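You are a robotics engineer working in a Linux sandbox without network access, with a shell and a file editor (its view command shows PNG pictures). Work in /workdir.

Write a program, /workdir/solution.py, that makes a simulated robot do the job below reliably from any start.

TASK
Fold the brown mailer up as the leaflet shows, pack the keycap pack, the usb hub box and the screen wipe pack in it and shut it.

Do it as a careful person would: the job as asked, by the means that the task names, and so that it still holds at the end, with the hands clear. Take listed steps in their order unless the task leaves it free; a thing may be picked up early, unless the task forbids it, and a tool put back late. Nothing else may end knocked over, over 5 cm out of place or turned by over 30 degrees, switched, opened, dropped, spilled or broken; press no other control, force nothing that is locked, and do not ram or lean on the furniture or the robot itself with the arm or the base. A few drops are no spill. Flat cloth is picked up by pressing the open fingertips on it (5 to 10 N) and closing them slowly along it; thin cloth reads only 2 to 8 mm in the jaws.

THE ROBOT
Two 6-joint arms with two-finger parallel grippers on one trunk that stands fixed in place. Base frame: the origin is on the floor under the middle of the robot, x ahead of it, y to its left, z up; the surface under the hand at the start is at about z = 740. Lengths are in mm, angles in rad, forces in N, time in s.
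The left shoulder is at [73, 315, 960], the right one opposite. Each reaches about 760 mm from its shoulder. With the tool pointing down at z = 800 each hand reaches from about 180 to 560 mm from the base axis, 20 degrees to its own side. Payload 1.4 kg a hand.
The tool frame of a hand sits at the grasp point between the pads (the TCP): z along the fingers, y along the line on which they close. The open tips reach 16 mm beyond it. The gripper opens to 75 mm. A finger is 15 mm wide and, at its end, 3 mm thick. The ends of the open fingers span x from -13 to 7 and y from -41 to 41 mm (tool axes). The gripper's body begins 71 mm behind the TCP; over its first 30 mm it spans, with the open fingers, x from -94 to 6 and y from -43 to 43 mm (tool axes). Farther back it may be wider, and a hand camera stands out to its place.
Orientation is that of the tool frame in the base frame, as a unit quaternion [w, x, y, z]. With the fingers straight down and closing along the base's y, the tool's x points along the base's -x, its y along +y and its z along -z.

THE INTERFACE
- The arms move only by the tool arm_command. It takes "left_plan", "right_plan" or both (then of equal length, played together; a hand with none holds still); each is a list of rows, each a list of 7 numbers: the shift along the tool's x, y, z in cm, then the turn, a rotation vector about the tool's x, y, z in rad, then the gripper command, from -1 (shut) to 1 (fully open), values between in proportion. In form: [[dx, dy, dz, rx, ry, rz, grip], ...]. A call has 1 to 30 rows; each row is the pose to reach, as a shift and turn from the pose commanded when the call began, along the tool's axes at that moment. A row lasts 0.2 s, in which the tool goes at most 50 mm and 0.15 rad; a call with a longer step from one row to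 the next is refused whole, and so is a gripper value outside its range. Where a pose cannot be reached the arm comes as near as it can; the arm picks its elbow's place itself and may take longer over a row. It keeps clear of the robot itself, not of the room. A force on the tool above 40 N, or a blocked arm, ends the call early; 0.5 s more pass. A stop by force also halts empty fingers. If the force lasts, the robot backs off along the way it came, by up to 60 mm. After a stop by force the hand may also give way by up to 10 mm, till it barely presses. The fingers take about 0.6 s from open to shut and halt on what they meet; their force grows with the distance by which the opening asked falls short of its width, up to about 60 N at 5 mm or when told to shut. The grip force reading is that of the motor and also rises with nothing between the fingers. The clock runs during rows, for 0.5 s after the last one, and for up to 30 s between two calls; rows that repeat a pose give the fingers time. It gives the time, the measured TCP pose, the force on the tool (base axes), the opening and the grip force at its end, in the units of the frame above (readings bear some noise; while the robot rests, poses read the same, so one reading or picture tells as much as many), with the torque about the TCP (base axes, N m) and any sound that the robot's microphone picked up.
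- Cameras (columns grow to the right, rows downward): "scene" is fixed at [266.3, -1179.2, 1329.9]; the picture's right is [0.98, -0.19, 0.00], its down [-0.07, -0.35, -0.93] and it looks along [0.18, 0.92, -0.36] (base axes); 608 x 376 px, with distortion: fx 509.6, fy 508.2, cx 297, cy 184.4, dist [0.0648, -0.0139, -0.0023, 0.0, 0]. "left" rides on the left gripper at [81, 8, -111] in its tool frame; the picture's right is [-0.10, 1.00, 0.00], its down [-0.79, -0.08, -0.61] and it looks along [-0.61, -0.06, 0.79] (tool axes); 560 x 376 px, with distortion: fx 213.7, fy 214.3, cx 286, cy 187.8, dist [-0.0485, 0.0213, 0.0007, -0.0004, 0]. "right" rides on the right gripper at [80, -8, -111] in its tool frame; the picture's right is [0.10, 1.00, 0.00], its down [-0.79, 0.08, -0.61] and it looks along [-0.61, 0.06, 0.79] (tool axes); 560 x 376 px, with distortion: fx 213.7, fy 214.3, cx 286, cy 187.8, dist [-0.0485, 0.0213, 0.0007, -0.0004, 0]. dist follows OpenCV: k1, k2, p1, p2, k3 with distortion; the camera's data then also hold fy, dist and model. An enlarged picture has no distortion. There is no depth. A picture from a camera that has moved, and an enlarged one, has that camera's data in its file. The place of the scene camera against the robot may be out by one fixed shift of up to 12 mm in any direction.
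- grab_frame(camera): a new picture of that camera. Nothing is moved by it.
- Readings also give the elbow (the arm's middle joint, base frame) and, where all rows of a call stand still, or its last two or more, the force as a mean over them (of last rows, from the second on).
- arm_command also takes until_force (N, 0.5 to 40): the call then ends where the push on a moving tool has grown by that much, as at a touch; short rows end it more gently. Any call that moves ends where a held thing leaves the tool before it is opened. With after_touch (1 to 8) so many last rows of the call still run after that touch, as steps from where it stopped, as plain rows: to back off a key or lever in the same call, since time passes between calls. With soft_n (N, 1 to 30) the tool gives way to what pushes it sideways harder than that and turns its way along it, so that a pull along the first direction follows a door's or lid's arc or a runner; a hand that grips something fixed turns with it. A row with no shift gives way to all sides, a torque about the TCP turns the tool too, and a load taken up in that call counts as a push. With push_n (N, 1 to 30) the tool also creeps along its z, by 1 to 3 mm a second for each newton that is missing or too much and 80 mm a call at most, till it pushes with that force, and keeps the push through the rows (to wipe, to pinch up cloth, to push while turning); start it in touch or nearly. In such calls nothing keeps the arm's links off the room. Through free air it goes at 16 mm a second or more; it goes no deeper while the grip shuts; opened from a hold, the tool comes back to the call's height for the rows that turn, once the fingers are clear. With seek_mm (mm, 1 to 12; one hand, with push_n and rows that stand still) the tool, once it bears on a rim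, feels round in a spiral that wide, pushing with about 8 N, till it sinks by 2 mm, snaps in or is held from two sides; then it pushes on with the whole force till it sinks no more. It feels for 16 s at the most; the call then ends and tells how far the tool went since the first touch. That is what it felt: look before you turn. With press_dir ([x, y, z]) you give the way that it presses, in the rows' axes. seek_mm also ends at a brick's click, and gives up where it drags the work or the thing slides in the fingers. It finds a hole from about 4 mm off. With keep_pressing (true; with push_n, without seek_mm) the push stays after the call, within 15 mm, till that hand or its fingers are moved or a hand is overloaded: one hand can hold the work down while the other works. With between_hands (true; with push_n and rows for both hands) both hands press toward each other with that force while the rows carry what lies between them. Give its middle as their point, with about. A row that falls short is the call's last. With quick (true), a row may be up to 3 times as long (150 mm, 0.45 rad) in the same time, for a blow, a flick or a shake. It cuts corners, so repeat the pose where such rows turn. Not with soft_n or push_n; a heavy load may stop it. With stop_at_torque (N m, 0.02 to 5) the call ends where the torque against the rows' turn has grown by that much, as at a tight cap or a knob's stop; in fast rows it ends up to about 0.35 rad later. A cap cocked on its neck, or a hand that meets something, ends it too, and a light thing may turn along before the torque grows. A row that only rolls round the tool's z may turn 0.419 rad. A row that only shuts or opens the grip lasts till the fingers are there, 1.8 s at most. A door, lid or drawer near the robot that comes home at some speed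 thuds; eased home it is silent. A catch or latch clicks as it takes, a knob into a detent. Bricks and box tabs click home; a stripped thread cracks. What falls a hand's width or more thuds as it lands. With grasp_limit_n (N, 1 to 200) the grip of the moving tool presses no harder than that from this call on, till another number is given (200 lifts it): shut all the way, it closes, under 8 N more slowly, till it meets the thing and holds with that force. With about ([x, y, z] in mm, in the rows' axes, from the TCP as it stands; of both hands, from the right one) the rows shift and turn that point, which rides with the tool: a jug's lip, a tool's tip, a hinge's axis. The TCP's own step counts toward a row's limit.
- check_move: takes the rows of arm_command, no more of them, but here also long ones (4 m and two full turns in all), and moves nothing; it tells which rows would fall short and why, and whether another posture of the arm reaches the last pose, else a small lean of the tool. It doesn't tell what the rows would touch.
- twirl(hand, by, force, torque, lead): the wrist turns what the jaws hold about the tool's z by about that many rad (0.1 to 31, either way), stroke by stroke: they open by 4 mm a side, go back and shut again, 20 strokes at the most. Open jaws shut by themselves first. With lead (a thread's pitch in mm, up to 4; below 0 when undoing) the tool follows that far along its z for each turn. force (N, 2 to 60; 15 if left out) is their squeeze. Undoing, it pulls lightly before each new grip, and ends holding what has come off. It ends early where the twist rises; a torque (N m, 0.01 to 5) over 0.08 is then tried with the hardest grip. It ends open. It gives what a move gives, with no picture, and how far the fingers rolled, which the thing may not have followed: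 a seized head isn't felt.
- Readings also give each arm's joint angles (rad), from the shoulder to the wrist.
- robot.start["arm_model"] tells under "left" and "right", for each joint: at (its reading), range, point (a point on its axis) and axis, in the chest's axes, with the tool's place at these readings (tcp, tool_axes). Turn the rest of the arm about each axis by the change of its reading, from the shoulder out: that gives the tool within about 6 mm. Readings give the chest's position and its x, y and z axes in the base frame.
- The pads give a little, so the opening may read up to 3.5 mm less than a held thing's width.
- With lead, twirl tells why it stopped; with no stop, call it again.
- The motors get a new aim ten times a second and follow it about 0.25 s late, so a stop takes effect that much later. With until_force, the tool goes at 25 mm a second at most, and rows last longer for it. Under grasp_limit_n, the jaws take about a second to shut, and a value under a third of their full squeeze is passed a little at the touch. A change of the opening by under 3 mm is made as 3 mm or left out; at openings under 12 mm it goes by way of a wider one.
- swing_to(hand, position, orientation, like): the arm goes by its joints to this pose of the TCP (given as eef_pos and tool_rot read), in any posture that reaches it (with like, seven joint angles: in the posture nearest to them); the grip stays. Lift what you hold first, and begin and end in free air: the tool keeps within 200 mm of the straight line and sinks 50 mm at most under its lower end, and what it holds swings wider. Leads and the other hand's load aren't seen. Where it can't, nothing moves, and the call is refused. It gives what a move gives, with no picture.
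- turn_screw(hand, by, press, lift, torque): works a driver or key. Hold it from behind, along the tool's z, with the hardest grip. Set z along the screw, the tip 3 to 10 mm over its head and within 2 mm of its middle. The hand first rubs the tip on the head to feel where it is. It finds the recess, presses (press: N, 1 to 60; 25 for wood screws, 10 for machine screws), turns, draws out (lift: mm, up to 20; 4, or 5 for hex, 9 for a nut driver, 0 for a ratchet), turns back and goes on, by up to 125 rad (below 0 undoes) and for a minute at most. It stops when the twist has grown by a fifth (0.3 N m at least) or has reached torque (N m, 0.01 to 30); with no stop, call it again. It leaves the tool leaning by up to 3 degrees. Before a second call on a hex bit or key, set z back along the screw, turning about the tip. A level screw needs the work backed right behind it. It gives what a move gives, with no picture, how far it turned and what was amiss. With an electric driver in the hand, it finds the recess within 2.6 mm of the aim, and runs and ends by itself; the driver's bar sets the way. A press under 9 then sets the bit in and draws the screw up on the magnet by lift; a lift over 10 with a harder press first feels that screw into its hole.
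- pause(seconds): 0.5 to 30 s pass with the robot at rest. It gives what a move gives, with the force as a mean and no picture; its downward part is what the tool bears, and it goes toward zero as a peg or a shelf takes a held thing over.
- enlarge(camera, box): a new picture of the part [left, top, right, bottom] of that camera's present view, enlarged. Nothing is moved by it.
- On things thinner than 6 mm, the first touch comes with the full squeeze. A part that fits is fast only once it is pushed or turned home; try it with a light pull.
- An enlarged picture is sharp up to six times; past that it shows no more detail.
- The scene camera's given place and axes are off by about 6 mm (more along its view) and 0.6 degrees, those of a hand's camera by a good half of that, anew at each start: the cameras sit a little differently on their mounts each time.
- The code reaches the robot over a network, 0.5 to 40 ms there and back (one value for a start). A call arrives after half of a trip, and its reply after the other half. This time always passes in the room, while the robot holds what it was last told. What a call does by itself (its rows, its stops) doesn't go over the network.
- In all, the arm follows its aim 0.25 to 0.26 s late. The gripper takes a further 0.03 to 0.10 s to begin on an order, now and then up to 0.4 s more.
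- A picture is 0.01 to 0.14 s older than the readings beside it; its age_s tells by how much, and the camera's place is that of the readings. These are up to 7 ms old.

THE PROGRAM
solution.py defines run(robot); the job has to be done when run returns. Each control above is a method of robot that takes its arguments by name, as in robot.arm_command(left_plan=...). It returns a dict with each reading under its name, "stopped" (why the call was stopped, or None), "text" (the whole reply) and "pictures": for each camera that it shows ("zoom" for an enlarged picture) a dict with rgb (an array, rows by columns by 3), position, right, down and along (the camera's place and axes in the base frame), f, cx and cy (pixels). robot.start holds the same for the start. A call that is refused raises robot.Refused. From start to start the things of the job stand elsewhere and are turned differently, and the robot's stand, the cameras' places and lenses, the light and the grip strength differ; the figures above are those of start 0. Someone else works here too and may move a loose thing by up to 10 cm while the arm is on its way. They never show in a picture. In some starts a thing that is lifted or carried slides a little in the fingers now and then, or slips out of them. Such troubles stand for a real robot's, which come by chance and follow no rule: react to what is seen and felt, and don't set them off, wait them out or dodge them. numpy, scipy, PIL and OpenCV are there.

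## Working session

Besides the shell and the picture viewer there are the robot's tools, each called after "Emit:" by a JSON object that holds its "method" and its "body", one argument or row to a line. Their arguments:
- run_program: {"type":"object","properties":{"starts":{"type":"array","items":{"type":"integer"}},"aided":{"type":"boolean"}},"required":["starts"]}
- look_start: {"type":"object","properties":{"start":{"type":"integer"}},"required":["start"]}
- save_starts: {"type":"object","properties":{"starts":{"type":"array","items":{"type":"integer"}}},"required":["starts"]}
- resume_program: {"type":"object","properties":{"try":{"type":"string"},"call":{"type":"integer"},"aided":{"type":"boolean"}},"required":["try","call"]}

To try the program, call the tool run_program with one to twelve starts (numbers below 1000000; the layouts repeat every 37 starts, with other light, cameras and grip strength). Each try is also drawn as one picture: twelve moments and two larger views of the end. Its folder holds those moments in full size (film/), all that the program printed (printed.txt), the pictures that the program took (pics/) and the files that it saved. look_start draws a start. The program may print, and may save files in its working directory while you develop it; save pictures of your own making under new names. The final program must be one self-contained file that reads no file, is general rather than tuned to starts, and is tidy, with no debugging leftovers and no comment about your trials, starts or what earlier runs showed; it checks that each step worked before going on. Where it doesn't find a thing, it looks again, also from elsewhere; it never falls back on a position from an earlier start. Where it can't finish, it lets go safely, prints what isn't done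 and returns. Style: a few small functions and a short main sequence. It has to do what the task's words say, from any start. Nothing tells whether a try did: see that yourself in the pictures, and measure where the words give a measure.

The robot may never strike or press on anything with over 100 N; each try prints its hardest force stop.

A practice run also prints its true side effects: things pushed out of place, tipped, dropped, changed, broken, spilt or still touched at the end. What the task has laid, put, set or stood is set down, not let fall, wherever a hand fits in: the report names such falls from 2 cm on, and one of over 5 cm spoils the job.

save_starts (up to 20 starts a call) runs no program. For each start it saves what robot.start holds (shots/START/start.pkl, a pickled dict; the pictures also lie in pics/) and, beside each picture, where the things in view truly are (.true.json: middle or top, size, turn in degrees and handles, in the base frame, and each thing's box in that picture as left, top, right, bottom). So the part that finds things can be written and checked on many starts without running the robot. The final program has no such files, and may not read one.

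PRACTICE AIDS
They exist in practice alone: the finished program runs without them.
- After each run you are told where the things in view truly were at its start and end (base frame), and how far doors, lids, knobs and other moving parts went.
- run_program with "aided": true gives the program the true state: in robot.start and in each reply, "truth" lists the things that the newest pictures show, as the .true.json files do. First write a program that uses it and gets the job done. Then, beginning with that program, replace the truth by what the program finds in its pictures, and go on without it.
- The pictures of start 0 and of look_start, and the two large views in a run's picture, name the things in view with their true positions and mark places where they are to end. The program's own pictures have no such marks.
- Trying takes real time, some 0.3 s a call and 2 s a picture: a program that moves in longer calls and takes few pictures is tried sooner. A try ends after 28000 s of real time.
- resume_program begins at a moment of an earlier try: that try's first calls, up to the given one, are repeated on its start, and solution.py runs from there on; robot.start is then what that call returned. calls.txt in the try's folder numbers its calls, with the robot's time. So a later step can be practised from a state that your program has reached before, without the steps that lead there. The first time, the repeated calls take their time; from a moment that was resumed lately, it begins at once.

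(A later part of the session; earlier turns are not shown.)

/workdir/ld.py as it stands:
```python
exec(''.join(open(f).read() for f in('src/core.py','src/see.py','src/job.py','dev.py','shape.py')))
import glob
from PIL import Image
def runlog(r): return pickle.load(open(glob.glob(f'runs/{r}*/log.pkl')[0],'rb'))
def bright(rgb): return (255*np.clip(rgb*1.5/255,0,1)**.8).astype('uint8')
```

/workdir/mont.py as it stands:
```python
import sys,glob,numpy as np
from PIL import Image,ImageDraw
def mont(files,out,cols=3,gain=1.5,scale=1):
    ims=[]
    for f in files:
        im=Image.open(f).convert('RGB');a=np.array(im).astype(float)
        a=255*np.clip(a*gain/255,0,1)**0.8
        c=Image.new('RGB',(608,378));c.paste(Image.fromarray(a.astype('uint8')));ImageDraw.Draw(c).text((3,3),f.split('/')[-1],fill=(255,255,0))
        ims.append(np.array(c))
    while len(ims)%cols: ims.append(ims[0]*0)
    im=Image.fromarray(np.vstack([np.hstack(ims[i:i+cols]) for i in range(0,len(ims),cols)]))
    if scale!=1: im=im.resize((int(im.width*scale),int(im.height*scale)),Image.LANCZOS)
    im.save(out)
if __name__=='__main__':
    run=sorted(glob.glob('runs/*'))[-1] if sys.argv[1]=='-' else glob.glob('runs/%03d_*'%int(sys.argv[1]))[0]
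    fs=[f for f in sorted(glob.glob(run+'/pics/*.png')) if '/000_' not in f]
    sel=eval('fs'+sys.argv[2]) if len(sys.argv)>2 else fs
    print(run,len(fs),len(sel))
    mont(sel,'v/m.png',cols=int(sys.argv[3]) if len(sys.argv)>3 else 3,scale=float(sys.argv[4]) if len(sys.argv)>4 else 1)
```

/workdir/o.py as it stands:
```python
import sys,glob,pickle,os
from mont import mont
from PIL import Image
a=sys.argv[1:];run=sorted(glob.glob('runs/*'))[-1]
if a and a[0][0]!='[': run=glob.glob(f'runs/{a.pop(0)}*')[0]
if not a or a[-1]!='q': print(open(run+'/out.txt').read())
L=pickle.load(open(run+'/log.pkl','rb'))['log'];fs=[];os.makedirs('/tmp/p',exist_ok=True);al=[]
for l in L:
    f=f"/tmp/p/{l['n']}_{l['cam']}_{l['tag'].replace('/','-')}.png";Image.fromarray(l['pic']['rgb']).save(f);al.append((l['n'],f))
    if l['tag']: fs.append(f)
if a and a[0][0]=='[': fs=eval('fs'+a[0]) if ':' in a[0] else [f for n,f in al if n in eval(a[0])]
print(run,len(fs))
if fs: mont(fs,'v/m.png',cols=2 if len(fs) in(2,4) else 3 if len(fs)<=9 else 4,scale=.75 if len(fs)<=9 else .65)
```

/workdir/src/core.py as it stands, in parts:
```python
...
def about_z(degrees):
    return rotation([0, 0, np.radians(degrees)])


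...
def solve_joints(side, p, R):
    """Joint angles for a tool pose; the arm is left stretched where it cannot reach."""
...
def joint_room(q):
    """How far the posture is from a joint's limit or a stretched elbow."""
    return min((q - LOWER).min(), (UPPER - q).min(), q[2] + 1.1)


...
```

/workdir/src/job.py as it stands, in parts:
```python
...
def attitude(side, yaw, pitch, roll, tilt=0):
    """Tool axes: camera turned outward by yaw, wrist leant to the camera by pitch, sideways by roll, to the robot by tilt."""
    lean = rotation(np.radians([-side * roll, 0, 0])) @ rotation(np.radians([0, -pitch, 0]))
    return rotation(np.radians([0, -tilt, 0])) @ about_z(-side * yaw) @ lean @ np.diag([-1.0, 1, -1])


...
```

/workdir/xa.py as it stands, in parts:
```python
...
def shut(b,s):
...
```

```bash
cd /workdir && python3 o.py
```

```text
hold #297 L[-49 186 110]e[2 -4 0]w50 R[-10 -92 68]e[-3 -3 -6]w0 M[0 0 1]0/0 B=91 F=91 li=89 lw=92 lo=90 lt=90 Lid=-12 ri=89 rw=102 ro=90 rt=90
over #299 L[72 14 209]e[-3 -1 -1]w47 R[-10 -92 68]e[-3 -3 -7]w0 T=56
K-12,56[0. 0. 0.] #300 L[69 14 203]e[-3 -1 -4]w47 Lid=-11 T=61
K-4,71[1.9 0.7 2.5] #301 L[48 14 191]e[-1 -1 -7]w47 Lid=-3 T=77
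K5,90[1.2 1.2 5.3] #302 L[27 15 176]e[-1 -1 -4]w47 Lid=7 T=88
K16,93[1. 1.4 4.6] #303 L[11 15 163]e[0 -2 -3]w47 R[-10 -92 68]e[-3 -3 -6]w0 Lid=17 T=93
K27,96[0.5 1.6 3.5] #304 L[-3 15 149]e[2 -2 0]w47 Lid=27 T=96
K38,102[-1. 1.6 1.4] #305 L[-21 15 129]e[-4 -2 -2]w47 R[-10 -92 68]e[-3 -3 -7]w0 Lid=39 T=99
K49,108[2.4 1.7 2.1] #306 L[-26 15 113]e[-5 -2 -3]w45 Lid=48 T=109
K57,109[4. 1.7 2.5] #307 L[-30 15 100]e[-6 -2 -4]w45 Lid=55 T=111
K63,109[5.1 1.9 3.6] #308 L[-32 14 91]e[-6 -3 -5]w45 Lid=60 T=113
K69,106[5.8 2.8 4.8] #309 L[-33 13 82]e[-3 -4 -6]w45 Lid=66 T=114
in #310
down #311 L[-31 12 84]e[5 -3 4]w49 R[-9 -91 68]e[-3 -2 -7]w0 M[1 1 1]0/0 F=90 T=107
down #312 L[-29 12 81]e[14 -3 4]w49 Lid=73 T=102
down #313 L[-33 13 74]e[12 -2 0]w49 Lid=86 T=93
free #315 L[-29 16 95]e[1 1 -4]w19
pressed #317 L[-26 15 66]e[4 0 -3]w19 R[-9 -91 68]e[-2 -2 -7]w0 Lid=92 T=88
free #319 L[-28 17 105]e[2 2 -4]w19 Lid=91

runs/055_start14 2
```

```bash
cd /workdir
cat > lay.py <<'EOF'
from ld import *
import json
def truth(s):
    T={}
    for c in['scene','left','right']:
        for t in json.load(open(f'shots/{s}/pics/000_{c}.true.json'))['things']: T[t['name']]=t
    return T
def start(s): return pickle.load(open(f'shots/{s}/start.pkl','rb'))
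if __name__=='__main__':
  for s in range(37):
    T=truth(s);m=T['brown mailer'];o=f"{s:2} M{m['centre'][0]:.0f},{m['centre'][1]:.0f},{m['yaw']+90:.0f}"
    for n,sd in(('keycap pack',1),('usb hub box',1),('screen wipe pack',-1)):
        if n not in T: o+=' | ?';continue
        t=T[n];c=np.array([*t['centre'][:2],747]);ok=[]
        for pitch in range(0,70,5):
            for f in(0,180):
                R=about_z(t['yaw']+f)@attitude(sd,0,pitch,0)
                if all(joint_room(solve_joints(sd,c+[0,0,h]-16*R[:,2],R))>.1 for h in(0,40)): ok.append(pitch)
        o+=f" | {c[0]:.0f},{c[1]:.0f} "+(f"{min(ok)}-{max(ok)}" if ok else 'NONE')
    print(o)
EOF
python3 lay.py
```

```text
 0 M417,91,35 | 545,467 0-65 | 441,410 0-65 | 451,-262 0-45
 1 M352,75,-23 | 330,350 0-50 | 564,232 10-65 | 311,-206 0-50
 2 M394,-67,0 | 548,165 5-65 | 361,228 0-60 | 433,-435 0-65
 3 M285,-14,-8 | 581,126 20-65 | 545,299 0-50 | 439,-396 0-65
 4 M369,91,-23 | 344,385 0-50 | 434,449 0-65 | 433,-243 0-65
 5 M318,34,14 | 299,450 0-65 | 481,305 0-65 | 330,-261 0-40
 6 M407,160,-1 | 463,480 0-65 | 563,423 0-25 | 529,-239 0-65
 7 M435,86,19 | 426,543 0-65 | 528,454 5-65 | 348,-188 0-55
 8 M329,48,11 | 270,400 0-55 | 512,308 0-65 | 261,-370 0-35
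 9 M347,-132,21 | 342,213 0-65 | 554,131 10-65 | 299,-442 0-45
10 M384,-7,26 | 316,349 0-50 | 592,289 15-65 | 345,-249 0-50
11 M367,120,-26 | 573,384 0-65 | 390,382 0-60 | 540,-187 5-65
12 M264,27,1 | 340,427 0-65 | 489,207 0-65 | 330,-285 0-45
13 M252,142,-18 | 276,456 0-65 | 453,468 0-65 | 282,-236 0-40
14 M391,-1,5 | 450,319 0-65 | 552,203 5-65 | 459,-332 0-65
15 M367,189,-12 | 327,544 0-65 | 267,378 0-30 | 357,-328 0-55
16 M339,23,-32 | 425,435 0-65 | 249,349 0-50 | 273,-367 0-45
17 M300,-132,20 | 249,213 0-65 | 436,147 0-50 | 332,-454 0-55
18 M319,189,-32 | 248,448 0-45 | 339,442 0-65 | 420,-283 0-65
19 M456,152,20 | 347,487 0-65 | 501,441 0-65 | 380,-176 0-55
20 M407,30,-22 | 674,283 NONE | 539,389 0-65 | 472,-356 0-65
21 M394,-56,-13 | 418,252 0-65 | 517,360 0-65 | 378,-433 0-55
22 M364,-45,-36 | 312,177 0-45 | 451,283 0-65 | 393,-349 0-65
23 M244,30,-2 | 443,276 0-60 | 230,393 0-25 | 319,-311 0-60
24 M408,74,33 | 245,457 0-55 | 414,381 0-60 | 265,-221 0-55
25 M339,-49,-28 | 276,275 0-30 | 533,168 0-65 | 351,-462 0-65
26 M299,115,-2 | 310,457 0-65 | 478,419 0-65 | 400,-356 0-65
27 M443,89,18 | 496,443 0-65 | 599,349 NONE | 429,-260 0-65
28 M452,23,7 | 581,314 0-40 | 397,313 0-65 | 483,-351 0-65
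29 M474,-75,38 | 514,391 0-65 | 442,264 0-65 | 421,-374 0-65
30 M451,-116,22 | 369,294 0-65 | 550,187 0-50 | 390,-384 0-55
31 M413,28,-14 | 355,322 0-65 | 489,380 0-65 | 314,-271 0-45
32 M426,-71,22 | 303,219 0-50 | 566,328 0-65 | 400,-458 0-65
33 M302,63,-14 | 471,281 0-65 | 298,453 0-65 | 274,-289 0-30
34 M484,17,28 | 434,484 0-65 | 556,374 10-65 | 499,-349 0-65
35 M470,-18,7 | 504,336 0-60 | 655,256 30-65 | 420,-410 0-60
36 M399,17,9 | 319,364 0-40 | 352,497 0-55 | 378,-368 0-55
```

```bash
cd /workdir && ls && cat src/core.py
```

```text
c1.py
c2.py
c3.py
c4.py
c5.py
ctl0.py
dev.py
dry.py
go.sh
lay.py
ld.py
lib0.py
mk.sh
mont.py
o.py
o.sh
old
opt.py
p1.py
p2.py
pics
runs
shape.py
shots
solution.py
src
start0
summ.py
t1.py
t2.py
t3.py
v
vis0.py
x.py
x0.py
x1.py
x2.py
x3.py
x4.py
x5.py
x6.py
x7.py
x8.py
xa.py
"""Folds a roll-end mailer, packs three things in it and shuts it."""
import re

import cv2
import numpy as np
from scipy.ndimage import map_coordinates
from scipy.optimize import least_squares
from scipy.spatial.transform import Rotation

TABLE = 740.0
CARD = 3.0
LEFT, RIGHT = 1, -1


class Trouble(Exception):
    """A step could not be done."""


# ---------------------------------------------------------------- geometry

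def sin(degrees):
    return np.sin(np.radians(degrees))


def cos(degrees):
    return np.cos(np.radians(degrees))


def rotation(vector):
    return cv2.Rodrigues(np.array(vector, float))[0]


def rotvec(matrix):
    return Rotation.from_matrix(matrix).as_rotvec()


def about_z(degrees):
    return rotation([0, 0, np.radians(degrees)])


def unit(v):
    return v / np.linalg.norm(v, axis=-1, keepdims=True)


# -------------------------------------------------------------------- arms

LINKS = np.array([[20, 0, 0], [0, 0, 264], [245, 0, 60], [74, 0, 0], [0, 0, 0], [166.3, 0, -44]])
JOINT_AXES = (2, 1, 1, 1, 2, 0)
LOWER = np.array([-2.58, -1.535, -1.535, -1.535, -1.535, -2.059])
UPPER = np.array([2.58, 2.059, 1.483, 1.535, 1.535, 2.059])
FLANGE = np.array([[0, 0, 1.0], [0, 1, 0], [-1, 0, 0]])
STIFFNESS = np.array([80, 80, 80, 10, 10, 10.0])  # N m / rad
FRICTION = np.array([7.7, 11.5, 18, 21, 18, 15]) / 1000  # rad by which a joint trails its command
LOAD_FRICTION = np.array([0, 2, 0, 7, 0, 0]) / 1000  # and for each N m that it bears
SAG = np.array([0, 4, 1, 1, 0, 0]) / 1000
TIP = 16.0
# Mean and spread (mm, mrad) of the terms by which a hand differs from its readings, as in error_terms.
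ERROR_PRIOR = np.array([
    (-2, 8), (0, 8), (-7, 4), (0, 35), (12, 30), (0, 35),  # joint zeros
    (-3, .2), (-1.6, .5), (-.5, .2), (-2.7, 1.4), (-2.2, 1.7), (-2.8, 2.7),  # backlash
    (-1.3, 1), (0, 1.3), (6.7, 1), (3.2, 1), (0, 1), (-.6, 1),  # joint scales
    (1.5, .3), (0, .3), (6.4, 1.5), (6.7, 1.8), (1.7, .1), (1.7, .1),  # bending and play under weight
    (0, 9), (-1, 6), (-2.7, 2), (0, 3), (-15.5, 7),  # seat of the shoulder
    (-1.8, .3), (0, .3), (-1.4, .5), (0, 2.5), (-2, 1),  # seat of the hand
    (-2.5, .1), (-2.7, .1), (-.8, .1)])  # link lengths


def chain(side, q):
    """The tool's place and axes, and each joint's place and axis."""
    p, R, points, axes = np.array([60, 300.0 * side, 960]), np.eye(3), [], []
    for angle, axis, link in zip(q, JOINT_AXES, LINKS):
        points.append(p)
        axes.append(R[:, axis])
        R = R @ rotation(np.eye(3)[axis] * angle)
        p = p + R @ link
    return p, R @ FLANGE, np.array(points), np.array(axes)


def solve_joints(side, p, R):
    """Joint angles for a tool pose; the arm is left stretched where it cannot reach."""
    wrist = p - 166.3 * R[:, 2] - 44 * R[:, 0] - [60, 300 * side, 960]
    pan = np.arctan2(wrist[1], wrist[0])
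    M = rotation([0, 0, -pan]) @ R @ FLANGE.T
    pitch = np.pi / 2 - np.arctan2(M[0, 0], -M[2, 0])
    r, z = np.hypot(*wrist[:2]) - 20 - 74 * np.cos(pitch), wrist[2] + 74 * np.sin(pitch)
    upper, fore = np.linalg.norm(LINKS[1:3], axis=1)
    span = np.clip(np.hypot(r, z), 20, upper + fore - .1)
    shoulder = np.arctan2(r, z) - np.arccos((upper ** 2 + span ** 2 - fore ** 2) / (2 * upper * span))
    elbow = np.arctan2(245, -60) - np.arccos((upper ** 2 + fore ** 2 - span ** 2) / (2 * upper * fore))
    return np.array([pan, shoulder, elbow, pitch - shoulder - elbow,
                     np.arcsin(np.clip(M[1, 0], -1, 1)), np.arctan2(-M[1, 2], M[1, 1])])


def joint_room(q):
    """How far the posture is from a joint's limit or a stretched elbow."""
    return min((q - LOWER).min(), (UPPER - q).min(), q[2] + 1.1)


def statics(side, q):
    """The tool's Jacobian, and the torque of the arm's own weight at each joint."""
    p, R, P, axes = chain(side, q)
    centres = [*(P[1:4] + P[2:5]) / 2, P[4] + 20 * R[:, 2], P[4] + 75 * R[:, 2]]
    weight = np.zeros(6)
    for n, (centre, mass) in enumerate(zip(centres, (1.47, .98, .47, .4, .55)), 2):
        arm = centre - P[:n]
        weight[:n] += mass * 9.81e-3 * (arm[:, 0] * axes[:n, 1] - arm[:, 1] * axes[:n, 0])
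    return np.vstack([np.cross(axes, p - P).T, axes.T]), weight


def error_terms(side, q, drive):
    """Shift and turn of the true hand for one unit of each term of ERROR_PRIOR."""
    p, R, P, _ = chain(side, q)
    J, weight = statics(side, q)
    J, one, none = J / 1000, np.eye(3), np.zeros((3, 3))
    return np.hstack([
        J, J * drive, J * q, (J * weight)[:, 1:5], (J * np.tanh(weight / .05))[:, 3:5],
        np.vstack([one, none]), np.vstack([np.cross(one, p - P[0]).T, one])[:, :2] / 1000,
        np.vstack([R, none]), np.vstack([none, R])[:, :2] / 1000,
        np.vstack([unit(P[2:5] - P[1:4]).T, none])])


class Aim:
    """Where a hand is to be: the middle of its fingertips, its axes, its opening, its push, and how far up that acts."""
    up = 0

    def __init__(self, tip, axes, width=0.0, push=(0, 0, 0), up=0):
        self.tip, self.axes, self.width, self.push, self.up = np.array(tip, float), axes, width, np.array(push, float), up

    def but(self, shift=(0, 0, 0), width=None, push=(0, 0, 0), up=0):
        return Aim(self.tip + shift, self.axes, self.width if width is None else width, push, up)

    def toward(self, other, share):
        turn = rotation(rotvec(other.axes @ self.axes.T) * share)
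        return Aim(self.tip + (other.tip - self.tip) * share, turn @ self.axes,
                   self.width + (other.width - self.width) * share, self.push + (other.push - self.push) * share,
                   max(self.up, other.up))

    def rows_to(self, other, step):
        turn = np.linalg.norm(rotvec(other.axes @ self.axes.T))
        return int(np.ceil(max(1, np.linalg.norm(other.tip - self.tip) / step, turn / (.1 if step < 15 else .2))))


class Arm:
    """One arm: what it was told, where it truly is, and how to command it past its friction."""

    def __init__(self, side, reading):
        self.side, self.name = side, "left" if side == LEFT else "right"
        self.terms = ERROR_PRIOR[:, 0].copy()
        self.certainty = np.diag(ERROR_PRIOR[:, 1] ** -2.0)
        self.read(reading)
        self.restart(self.q)

    def read(self, reading):
        w, x, y, z = reading[self.name + "_tool_rot"]
        axes = Rotation.from_quat([x, y, z, w]).as_matrix()
        self.q = solve_joints(self.side, np.array(reading[self.name + "_eef_pos"]), axes)
        self.width = reading[self.name + "_width"]

    def restart(self, command):
        self.command, self.sent, self.wanted, self.drive = command, command, self.q, np.zeros(6)
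        self.aim = Aim(self.tip(), self.pose()[1], self.width)

    def present_terms(self):
        drive = np.clip((self.command - self.q) / (FRICTION + [0, .018, 0, .004, 0, 0]), -1, 1)
        return error_terms(self.side, self.q, drive)

    def pose(self):
        p, R = chain(self.side, self.q)[:2]
        error = self.present_terms() @ self.terms
        return p + error[:3], rotation(error[3:]) @ R

    def tip(self):
        p, R = self.pose()
        return p + TIP * R[:, 2]

    def learn(self, p, R):
        """Improves the error terms from a tool pose that was seen."""
        scale = np.array([2, 2, 2, 400, 400, 400])
        believed_p, believed_R = self.pose()
        terms = self.present_terms() * scale[:, None]
        self.certainty = self.certainty + terms.T @ terms
        miss = np.r_[p - believed_p, rotvec(R @ believed_R.T)] * scale
        self.terms = self.terms + np.linalg.solve(self.certainty, terms.T @ miss)

    def joints(self, aim, drive=0):
        p = aim.tip - TIP * aim.axes[:, 2]
        q = solve_joints(self.side, p, aim.axes)
        for _ in range(2):
            error = error_terms(self.side, q, drive) @ self.terms
            q = solve_joints(self.side, p - error[:3], rotation(-error[3:]) @ aim.axes)
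        return q

    def reaches(self, *aims):
        return all(joint_room(self.joints(aim)) > .08 for aim in aims)

    def advance(self, aim):
        """Takes the next aim of a path and gives the joint angles and the opening to command for it."""
        q = self.joints(aim)
        self.drive = np.clip(self.drive + (q - self.wanted) / .003, -1, 1)
        J, weight = statics(self.side, q)
        lead = FRICTION + LOAD_FRICTION * abs(weight) - self.terms[6:12] / 1000
        load = np.r_[aim.push, np.cross(aim.push, aim.up * aim.axes[:, 2])]
        command = q + self.drive * lead - SAG + J.T @ load / 1000 / STIFFNESS
        self.aim, self.wanted, self.command = aim, q, np.clip(command, LOWER + .01, UPPER - .01)
        return self.command, aim.width

    def rows(self, commands):
        """The rows for these joint angles and openings, from the pose that was sent last."""
        p0, R0 = chain(self.side, self.sent)[:2]
        rows = []
        for self.sent, width in commands:
            p, R = chain(self.side, self.sent)[:2]
            grip = min(width / 37.5 - 1, 1) if width > 6 else -1
            rows.append([float(v) for v in (*R0.T @ (p - p0) / 10, *rotvec(R0.T @ R), grip)])
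        return rows


class Body:
    """Both arms."""

    def __init__(self, robot):
        self.robot = robot
        self.arms = {side: Arm(side, robot.start) for side in (LEFT, RIGHT)}

    def take(self, reply):
        for arm in self.arms.values():
            arm.read(reply)
        return reply

    def wait(self, seconds):
        self.take(self.robot.pause(seconds=seconds))

    def go(self, side, *aims, step=8, **options):
        return self.go_together({side: aims}, step, **options)

    def go_together(self, ways, step=8, **options):
        """Leads the hands through their aims in straight lines, at `step` mm a row; gives the replies' text."""
        paths = {side: [self.arms[side].aim] for side in ways}
        for aims in zip(*ways.values()):
            count = max(path[-1].rows_to(aim, step) for path, aim in zip(paths.values(), aims))
            for path, aim in zip(paths.values(), aims):
                path += [path[-1].toward(aim, k / count) for k in range(1, count + 1)]
        for side, aims in ways.items():
            if min(joint_room(self.arms[side].joints(aim)) for aim in aims) < -.03:
                raise Trouble(f"the {self.arms[side].name} arm does not reach")
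        return self.play({arm: [arm.advance(aim) for aim in paths[side][1:]]
                          for side, arm in self.arms.items() if side in paths}, options)

    def play(self, commands, options):
        """Sends the commands. A stop for card that slid off a finger is no reason not to go on."""
        text, done, count = "", 0, max(map(len, commands.values()))
        while done < count:
            plans = {arm.name + "_plan": arm.rows(commands.get(arm, [(arm.command, arm.aim.width)] * count)[done:done + 30])
                     for arm in self.arms.values() if arm in commands or arm.sent is not arm.command}
            reply = self.take(self.robot.arm_command(quick=True, **plans, **options))
            text += reply["text"]
            if not reply["stopped"] and "out of reach" not in reply["text"]:
                done += 30
                continue
            for arm in self.arms.values():
                arm.sent = arm.q
            slid = re.search(r"row (\d+).*left the tool", reply["stopped"] or "")
            if not slid or text.count("left the tool") > 8:
                raise Trouble(reply["stopped"] or "a move fell short")
            done += int(slid[1]) - 1
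        return text
```

```bash
cd /workdir && cat src/see.py && cat src/job.py
```

```text
# ------------------------------------------------------------- the mailer

def mirrored(half):
    return half + [(u, -v) for u, v in half[::-1]]


def die_cut():
    """The blank's panels (u toward the lid, v to the left): parent, a point of the hinge, its axis, outline."""
    panels = {
        "base": (None, (0, 0), (1, 0), mirrored([(-56.5, 93.3), (56.5, 93.3)])),
        "front": ("base", (-56.5, 0), (0, 1),
                  mirrored([(-56.5, 90), (-119, 90), (-119, 11.5), (-111.2, 7.7), (-108, .1)])),
        "back": ("base", (56.5, 0), (0, -1), mirrored([(56.5, 90), (119.6, 90)])),
        "lid": ("back", (119.6, 0), (0, -1), mirrored([(119.6, 82.3), (229.5, 82.3)])),
        "tuck": ("lid", (229.5, 0), (0, -1),
                 mirrored([(229.5, 77.7), (265.7, 76.6), (275, 73.6), (282.2, 66.6), (285.8, 56.5)]))}
    sided = {
        "front ear": ("front", [(-116.7, 90), (-115.3, 117), (-101.2, 141.8), (-63, 141.8), (-59.5, 138), (-59.5, 90)]),
        "back ear": ("back", [(59.5, 90), (59.5, 138), (63, 141.8), (101.2, 141.8), (115.3, 117), (116.7, 90)]),
        "outer": ("base", [(-57.5, 93.3), (-57.5, 156.3), (57.5, 156.3), (57.5, 93.3)]),
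        "top": ("outer", [(-53.8, 156.3), (-53.5, 163.2), (53.5, 163.2), (53.8, 156.3)]),
        "inner": ("top", [(-53.5, 163.2), (-50.5, 223.3), (-41, 223.4), (-39, 225.5), (-21, 225.5), (-19, 223.4),
                          (19, 223.4), (21, 225.5), (39, 225.5), (41, 223.4), (50.5, 223.3), (53.5, 163.2)]),
        "wing": ("lid", [(123, 82.3), (127.9, 99.8), (136.2, 111.3), (152.2, 125.1), (168.9, 135.3),
                         (203.2, 135.3), (222.9, 82.3)])}
    for side in (LEFT, RIGHT):
        for name, (parent, outline) in sided.items():
            panels[name, side] = (parent if parent in panels else (parent, side), (0, side * outline[0][1]),
                                  (side, 0), [(u, side * v) for u, v in outline])
    return panels


def cut_edges(panels, spacing=3):
    """Points along the blank's cut edges: their panel, place, and outward direction."""
    outlines = [np.float32(panel[3]) for panel in panels.values()]
    found = []
    for number, outline in enumerate(outlines):
        turn = np.sign(cv2.contourArea(outline, True))
        for a, b in zip(outline, np.roll(outline, -1, 0)):
            length = np.linalg.norm(b - a)
            out = turn * np.array([b[1] - a[1], a[0] - b[0]]) / length
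            for along in np.linspace(1.5, length - 1.5, int(length / spacing) * (length > 7)):
                point = a + (b - a) * along / length
                if all(cv2.pointPolygonTest(o, tuple(map(float, point + 4 * out)), False) < 0 for o in outlines):
                    found.append((number, (*point, 0), (*out, 0)))
    return [np.array(column) for column in zip(*found)]


PANELS = die_cut()
EDGE_PANEL, EDGE_POINT, EDGE_OUT = cut_edges(PANELS)


class Mailer:
    """Where the mailer stands, and the angle of each of its creases."""

    def __init__(self, x, y, turn, folds=None):
        self.centre, self.turn, self.axes = np.array([x, y, TABLE]), turn, about_z(turn)
        self.folds = dict(folds or dict.fromkeys(PANELS, 0.0))

    def world(self, point):
        return self.centre + np.asarray(point) @ self.axes.T

    def local(self, point):
        return (point - self.centre) @ self.axes

    def changed(self, shift=(0, 0, 0), folds=()):
        return Mailer(*self.centre[:2] + shift[:2], self.turn + shift[2], {**self.folds, **dict(folds)})

    def frames(self):
        """Turn and shift that take each panel's middle plane from the flat blank to the room."""
        frames = {None: (self.axes, self.centre + [0, 0, CARD / 2])}
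        for name, (parent, point, axis, _) in PANELS.items():
            R, t = frames[parent]
            hinge, fold = np.array([*point, 0]), rotation(np.radians(self.folds[name]) * np.array([*axis, 0]))
            frames[name] = (R @ fold, t + R @ (hinge - fold @ hinge))
        return [np.array([frames[name][k] for name in PANELS]) for k in (0, 1)]

    def edges(self, eye):
        """The cut edges' points on the face that is turned to the eye, and their outward directions and normals."""
        R, t = (each[EDGE_PANEL] for each in self.frames())
        points, normals = np.einsum("nij,nj->ni", R, EDGE_POINT) + t, R[:, :, 2]
        normals = normals * np.sign(((eye - points) * normals).sum(1))[:, None]
        return points + normals * CARD / 2, np.einsum("nij,nj->ni", R, EDGE_OUT), normals


def folded(panel, point, *angles):
    """Where a point of a panel comes to lie when the panel, its parent and so on are folded by these angles."""
    for angle in angles:
        panel, hinge, axis, _ = PANELS[panel]
        point = (*hinge, CARD / 2) + rotation(np.radians(angle) * np.array([*axis, 0])) @ np.subtract(point, (*hinge, CARD / 2))
    return point


# ------------------------------------------------------------------ seeing

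class View:
    """A picture and the place of its camera."""

    def __init__(self, picture):
        self.rgb = cv2.GaussianBlur(picture["rgb"].astype(np.float32), (0, 0), .7)
        self.grey, self.brown = self.rgb.mean(2), self.rgb[..., 0] - self.rgb[..., 2]
        self.focal = np.array([picture["f"], picture.get("fy", picture["f"])])
        self.middle, self.dist = np.array([picture["cx"], picture["cy"]]), picture.get("dist", np.zeros(5))
        u, _, vt = np.linalg.svd(np.array([picture["right"], picture["down"], picture["along"]]).T)
        self.eye, self.axes = np.array(picture["position"], float), u @ vt

    def project(self, points, nudge=np.zeros(6)):
        """Pixels of points; `nudge` shifts (mm) and turns (5 mrad) the camera."""
        d = (points - self.eye - nudge[:3]) @ (rotation(nudge[3:] / 200) @ self.axes)
        x, y = np.moveaxis(np.clip(d[..., :2] / np.maximum(d[..., 2:], 1), -2, 2), -1, 0)
        k1, k2, p1, p2, k3 = self.dist
        r = x * x + y * y
        gain = 1 + k1 * r + k2 * r ** 2 + k3 * r ** 3
        bent = [x * gain + 2 * p1 * x * y + p2 * (r + 2 * x * x), y * gain + p1 * (r + 2 * y * y) + 2 * p2 * x * y]
        return self.middle + self.focal * np.stack(bent, -1)

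    def nudge(self, nudge):
        self.eye, self.axes = self.eye + nudge[:3], rotation(nudge[3:] / 200) @ self.axes

    def shows(self, pixels, border=4):
        return ((pixels > border) & (pixels < np.array(self.grey.shape[::-1]) - 1 - border)).all(-1)

    def across(self, points, along, out):
        """Pixels of points on edges, and the picture's directions that lead outward across them."""
        pixels = self.project(points)
        normals = unit((self.project(points + along / 2) - pixels)[:, ::-1] * [-1, 1] + 1e-9)
        return pixels, normals * np.sign(((self.project(points + out / 2) - pixels) * normals).sum(1))[:, None]


def sample(image, pixels):
    return map_coordinates(image, [pixels[..., 1], pixels[..., 0]], order=1, mode="nearest")


def steepest_drop(image, pixels, normals, reach):
    """Where the image falls most steeply within `reach` pixels along each normal, and by how much."""
    steps = np.arange(-reach - 1, reach + 1.01, .25)
    values = sample(image, pixels[:, None] + steps[:, None] * normals[:, None])
    drops, steps = values[:, :-8] - values[:, 8:], steps[4:-4]
    best = drops.max(1)
    weights = np.clip(drops - .6 * best[:, None], 0, None) * (abs(steps - steps[drops.argmax(1), None]) < 2) + 1e-9
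    offsets = (weights * steps).sum(1) / weights.sum(1)
    return pixels + offsets[:, None] * normals, best * (abs(offsets) < reach - .3)


def fit_camera(view, blank, reaches):
    """Moves the view's camera till the flat blank's outline fits the picture; gives the number of points that fit."""
    for reach in reaches:
        points, out, up = blank.edges(view.eye)
        pixels, normals = view.across(points, np.cross(out, up), out)
        found, drop = steepest_drop(view.brown, pixels, normals, reach)
        clear = sample(view.grey, found + 6 * normals) > .8 * sample(view.grey, found - 3 * normals)
        use = (drop > 6) & view.shows(pixels) & clear
        fit = least_squares(
            lambda x: np.r_[((view.project(points[use], x) - found[use]) * normals[use]).sum(1), x * .01 * reach],
            np.zeros(6), loss="cauchy", f_scale=reach / 8)
        view.nudge(fit.x)
    return (abs(fit.fun[:-6]) < 1.2).sum()


FINGER_OUTLINE = np.array([(-30, 1.2, -11), (-7, .3, 16), (6, .2, 16.9), (6, 3.3, 18.3), (6, 8.2, -9.5), (6, 25.5, -51)])


def fit_mount(picture, p, R, width):
    """The hand camera's place and axes in the tool frame, from the outline of the open fingers."""
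    view = View(picture)
    view.eye, view.axes = R.T @ (view.eye - p), R.T @ view.axes
    shares = [np.linspace(*s) for s in ((.1, .8, 6), (.15, .7, 5), (.4, .6, 5), (.15, .85, 8), (.1, .7, 10))]
    outline = FINGER_OUTLINE + [0, width / 2, 0]
    rim = np.array([(a + (b - a) * s, unit(b - a)) for a, b, some in zip(outline, outline[1:], shares) for s in some])
    points, along = np.vstack([rim, rim * [1, -1, 1]]).transpose(1, 0, 2)
    signs, x = np.repeat([1, -1], len(rim))[:, None], np.zeros(6)
    for reach in (10, 6, 3, 2):
        pixels = view.project(points, x)
        normals = unit((view.project(points + along / 5, x) - pixels)[:, ::-1] * [1, -1]) * signs
        image = np.log(view.grey + 10) * 50 if reach > 2 else view.grey
        found, rise = steepest_drop(-image, pixels, normals, reach)
        use = rise > 6
        x = least_squares(
            lambda y: np.r_[((view.project(points[use], y) - found[use]) * normals[use]).sum(1), y[:3] / 10, y[3:] / 4.7],
            x, loss="cauchy", f_scale=max(.5, reach / 5)).x
    view.nudge(x)
    return view.eye, view.axes


# ------------------------------------------------------------------ the job

def attitude(side, yaw, pitch, roll, tilt=0):
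    """Tool axes: camera turned outward by yaw, wrist leant to the camera by pitch, sideways by roll, to the robot by tilt."""
    lean = rotation(np.radians([-side * roll, 0, 0])) @ rotation(np.radians([0, -pitch, 0]))
    return rotation(np.radians([0, -tilt, 0])) @ about_z(-side * yaw) @ lean @ np.diag([-1.0, 1, -1])


class Job(Body):
    def __init__(self, robot):
        super().__init__(robot)
        self.mailer = None

    def at(self, side, point, angles, width=0, push=(0, 0, 0), finger=0):
        """An aim in the mailer's frame, with v counted toward the hand's own side; `finger` picks one fingertip."""
        own, axes = np.array([1, side, 1]), self.mailer.axes @ attitude(side, *angles)
        return Aim(self.mailer.world(own * point) - finger * side * width / 2 * axes[:, 1], axes, width,
                   self.mailer.axes @ (own * push))

    def view(self, side):
        arm = self.arms[side]
        view = View(self.robot.grab_frame(camera=arm.name)["pictures"][arm.name])
        p, R = arm.pose()
        view.eye, view.axes = p + R @ arm.mount[0], R @ arm.mount[1]
        return view

    def calibrate(self, side, reaches):
        arm, view = self.arms[side], self.view(side)
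        count = fit_camera(view, self.mailer, reaches)
        R = view.axes @ arm.mount[1].T
        S.P('cal', side, count, view.eye - R @ arm.mount[0] - arm.pose()[0])
        if count > 150:
            arm.learn(view.eye - R @ arm.mount[0], R)
```

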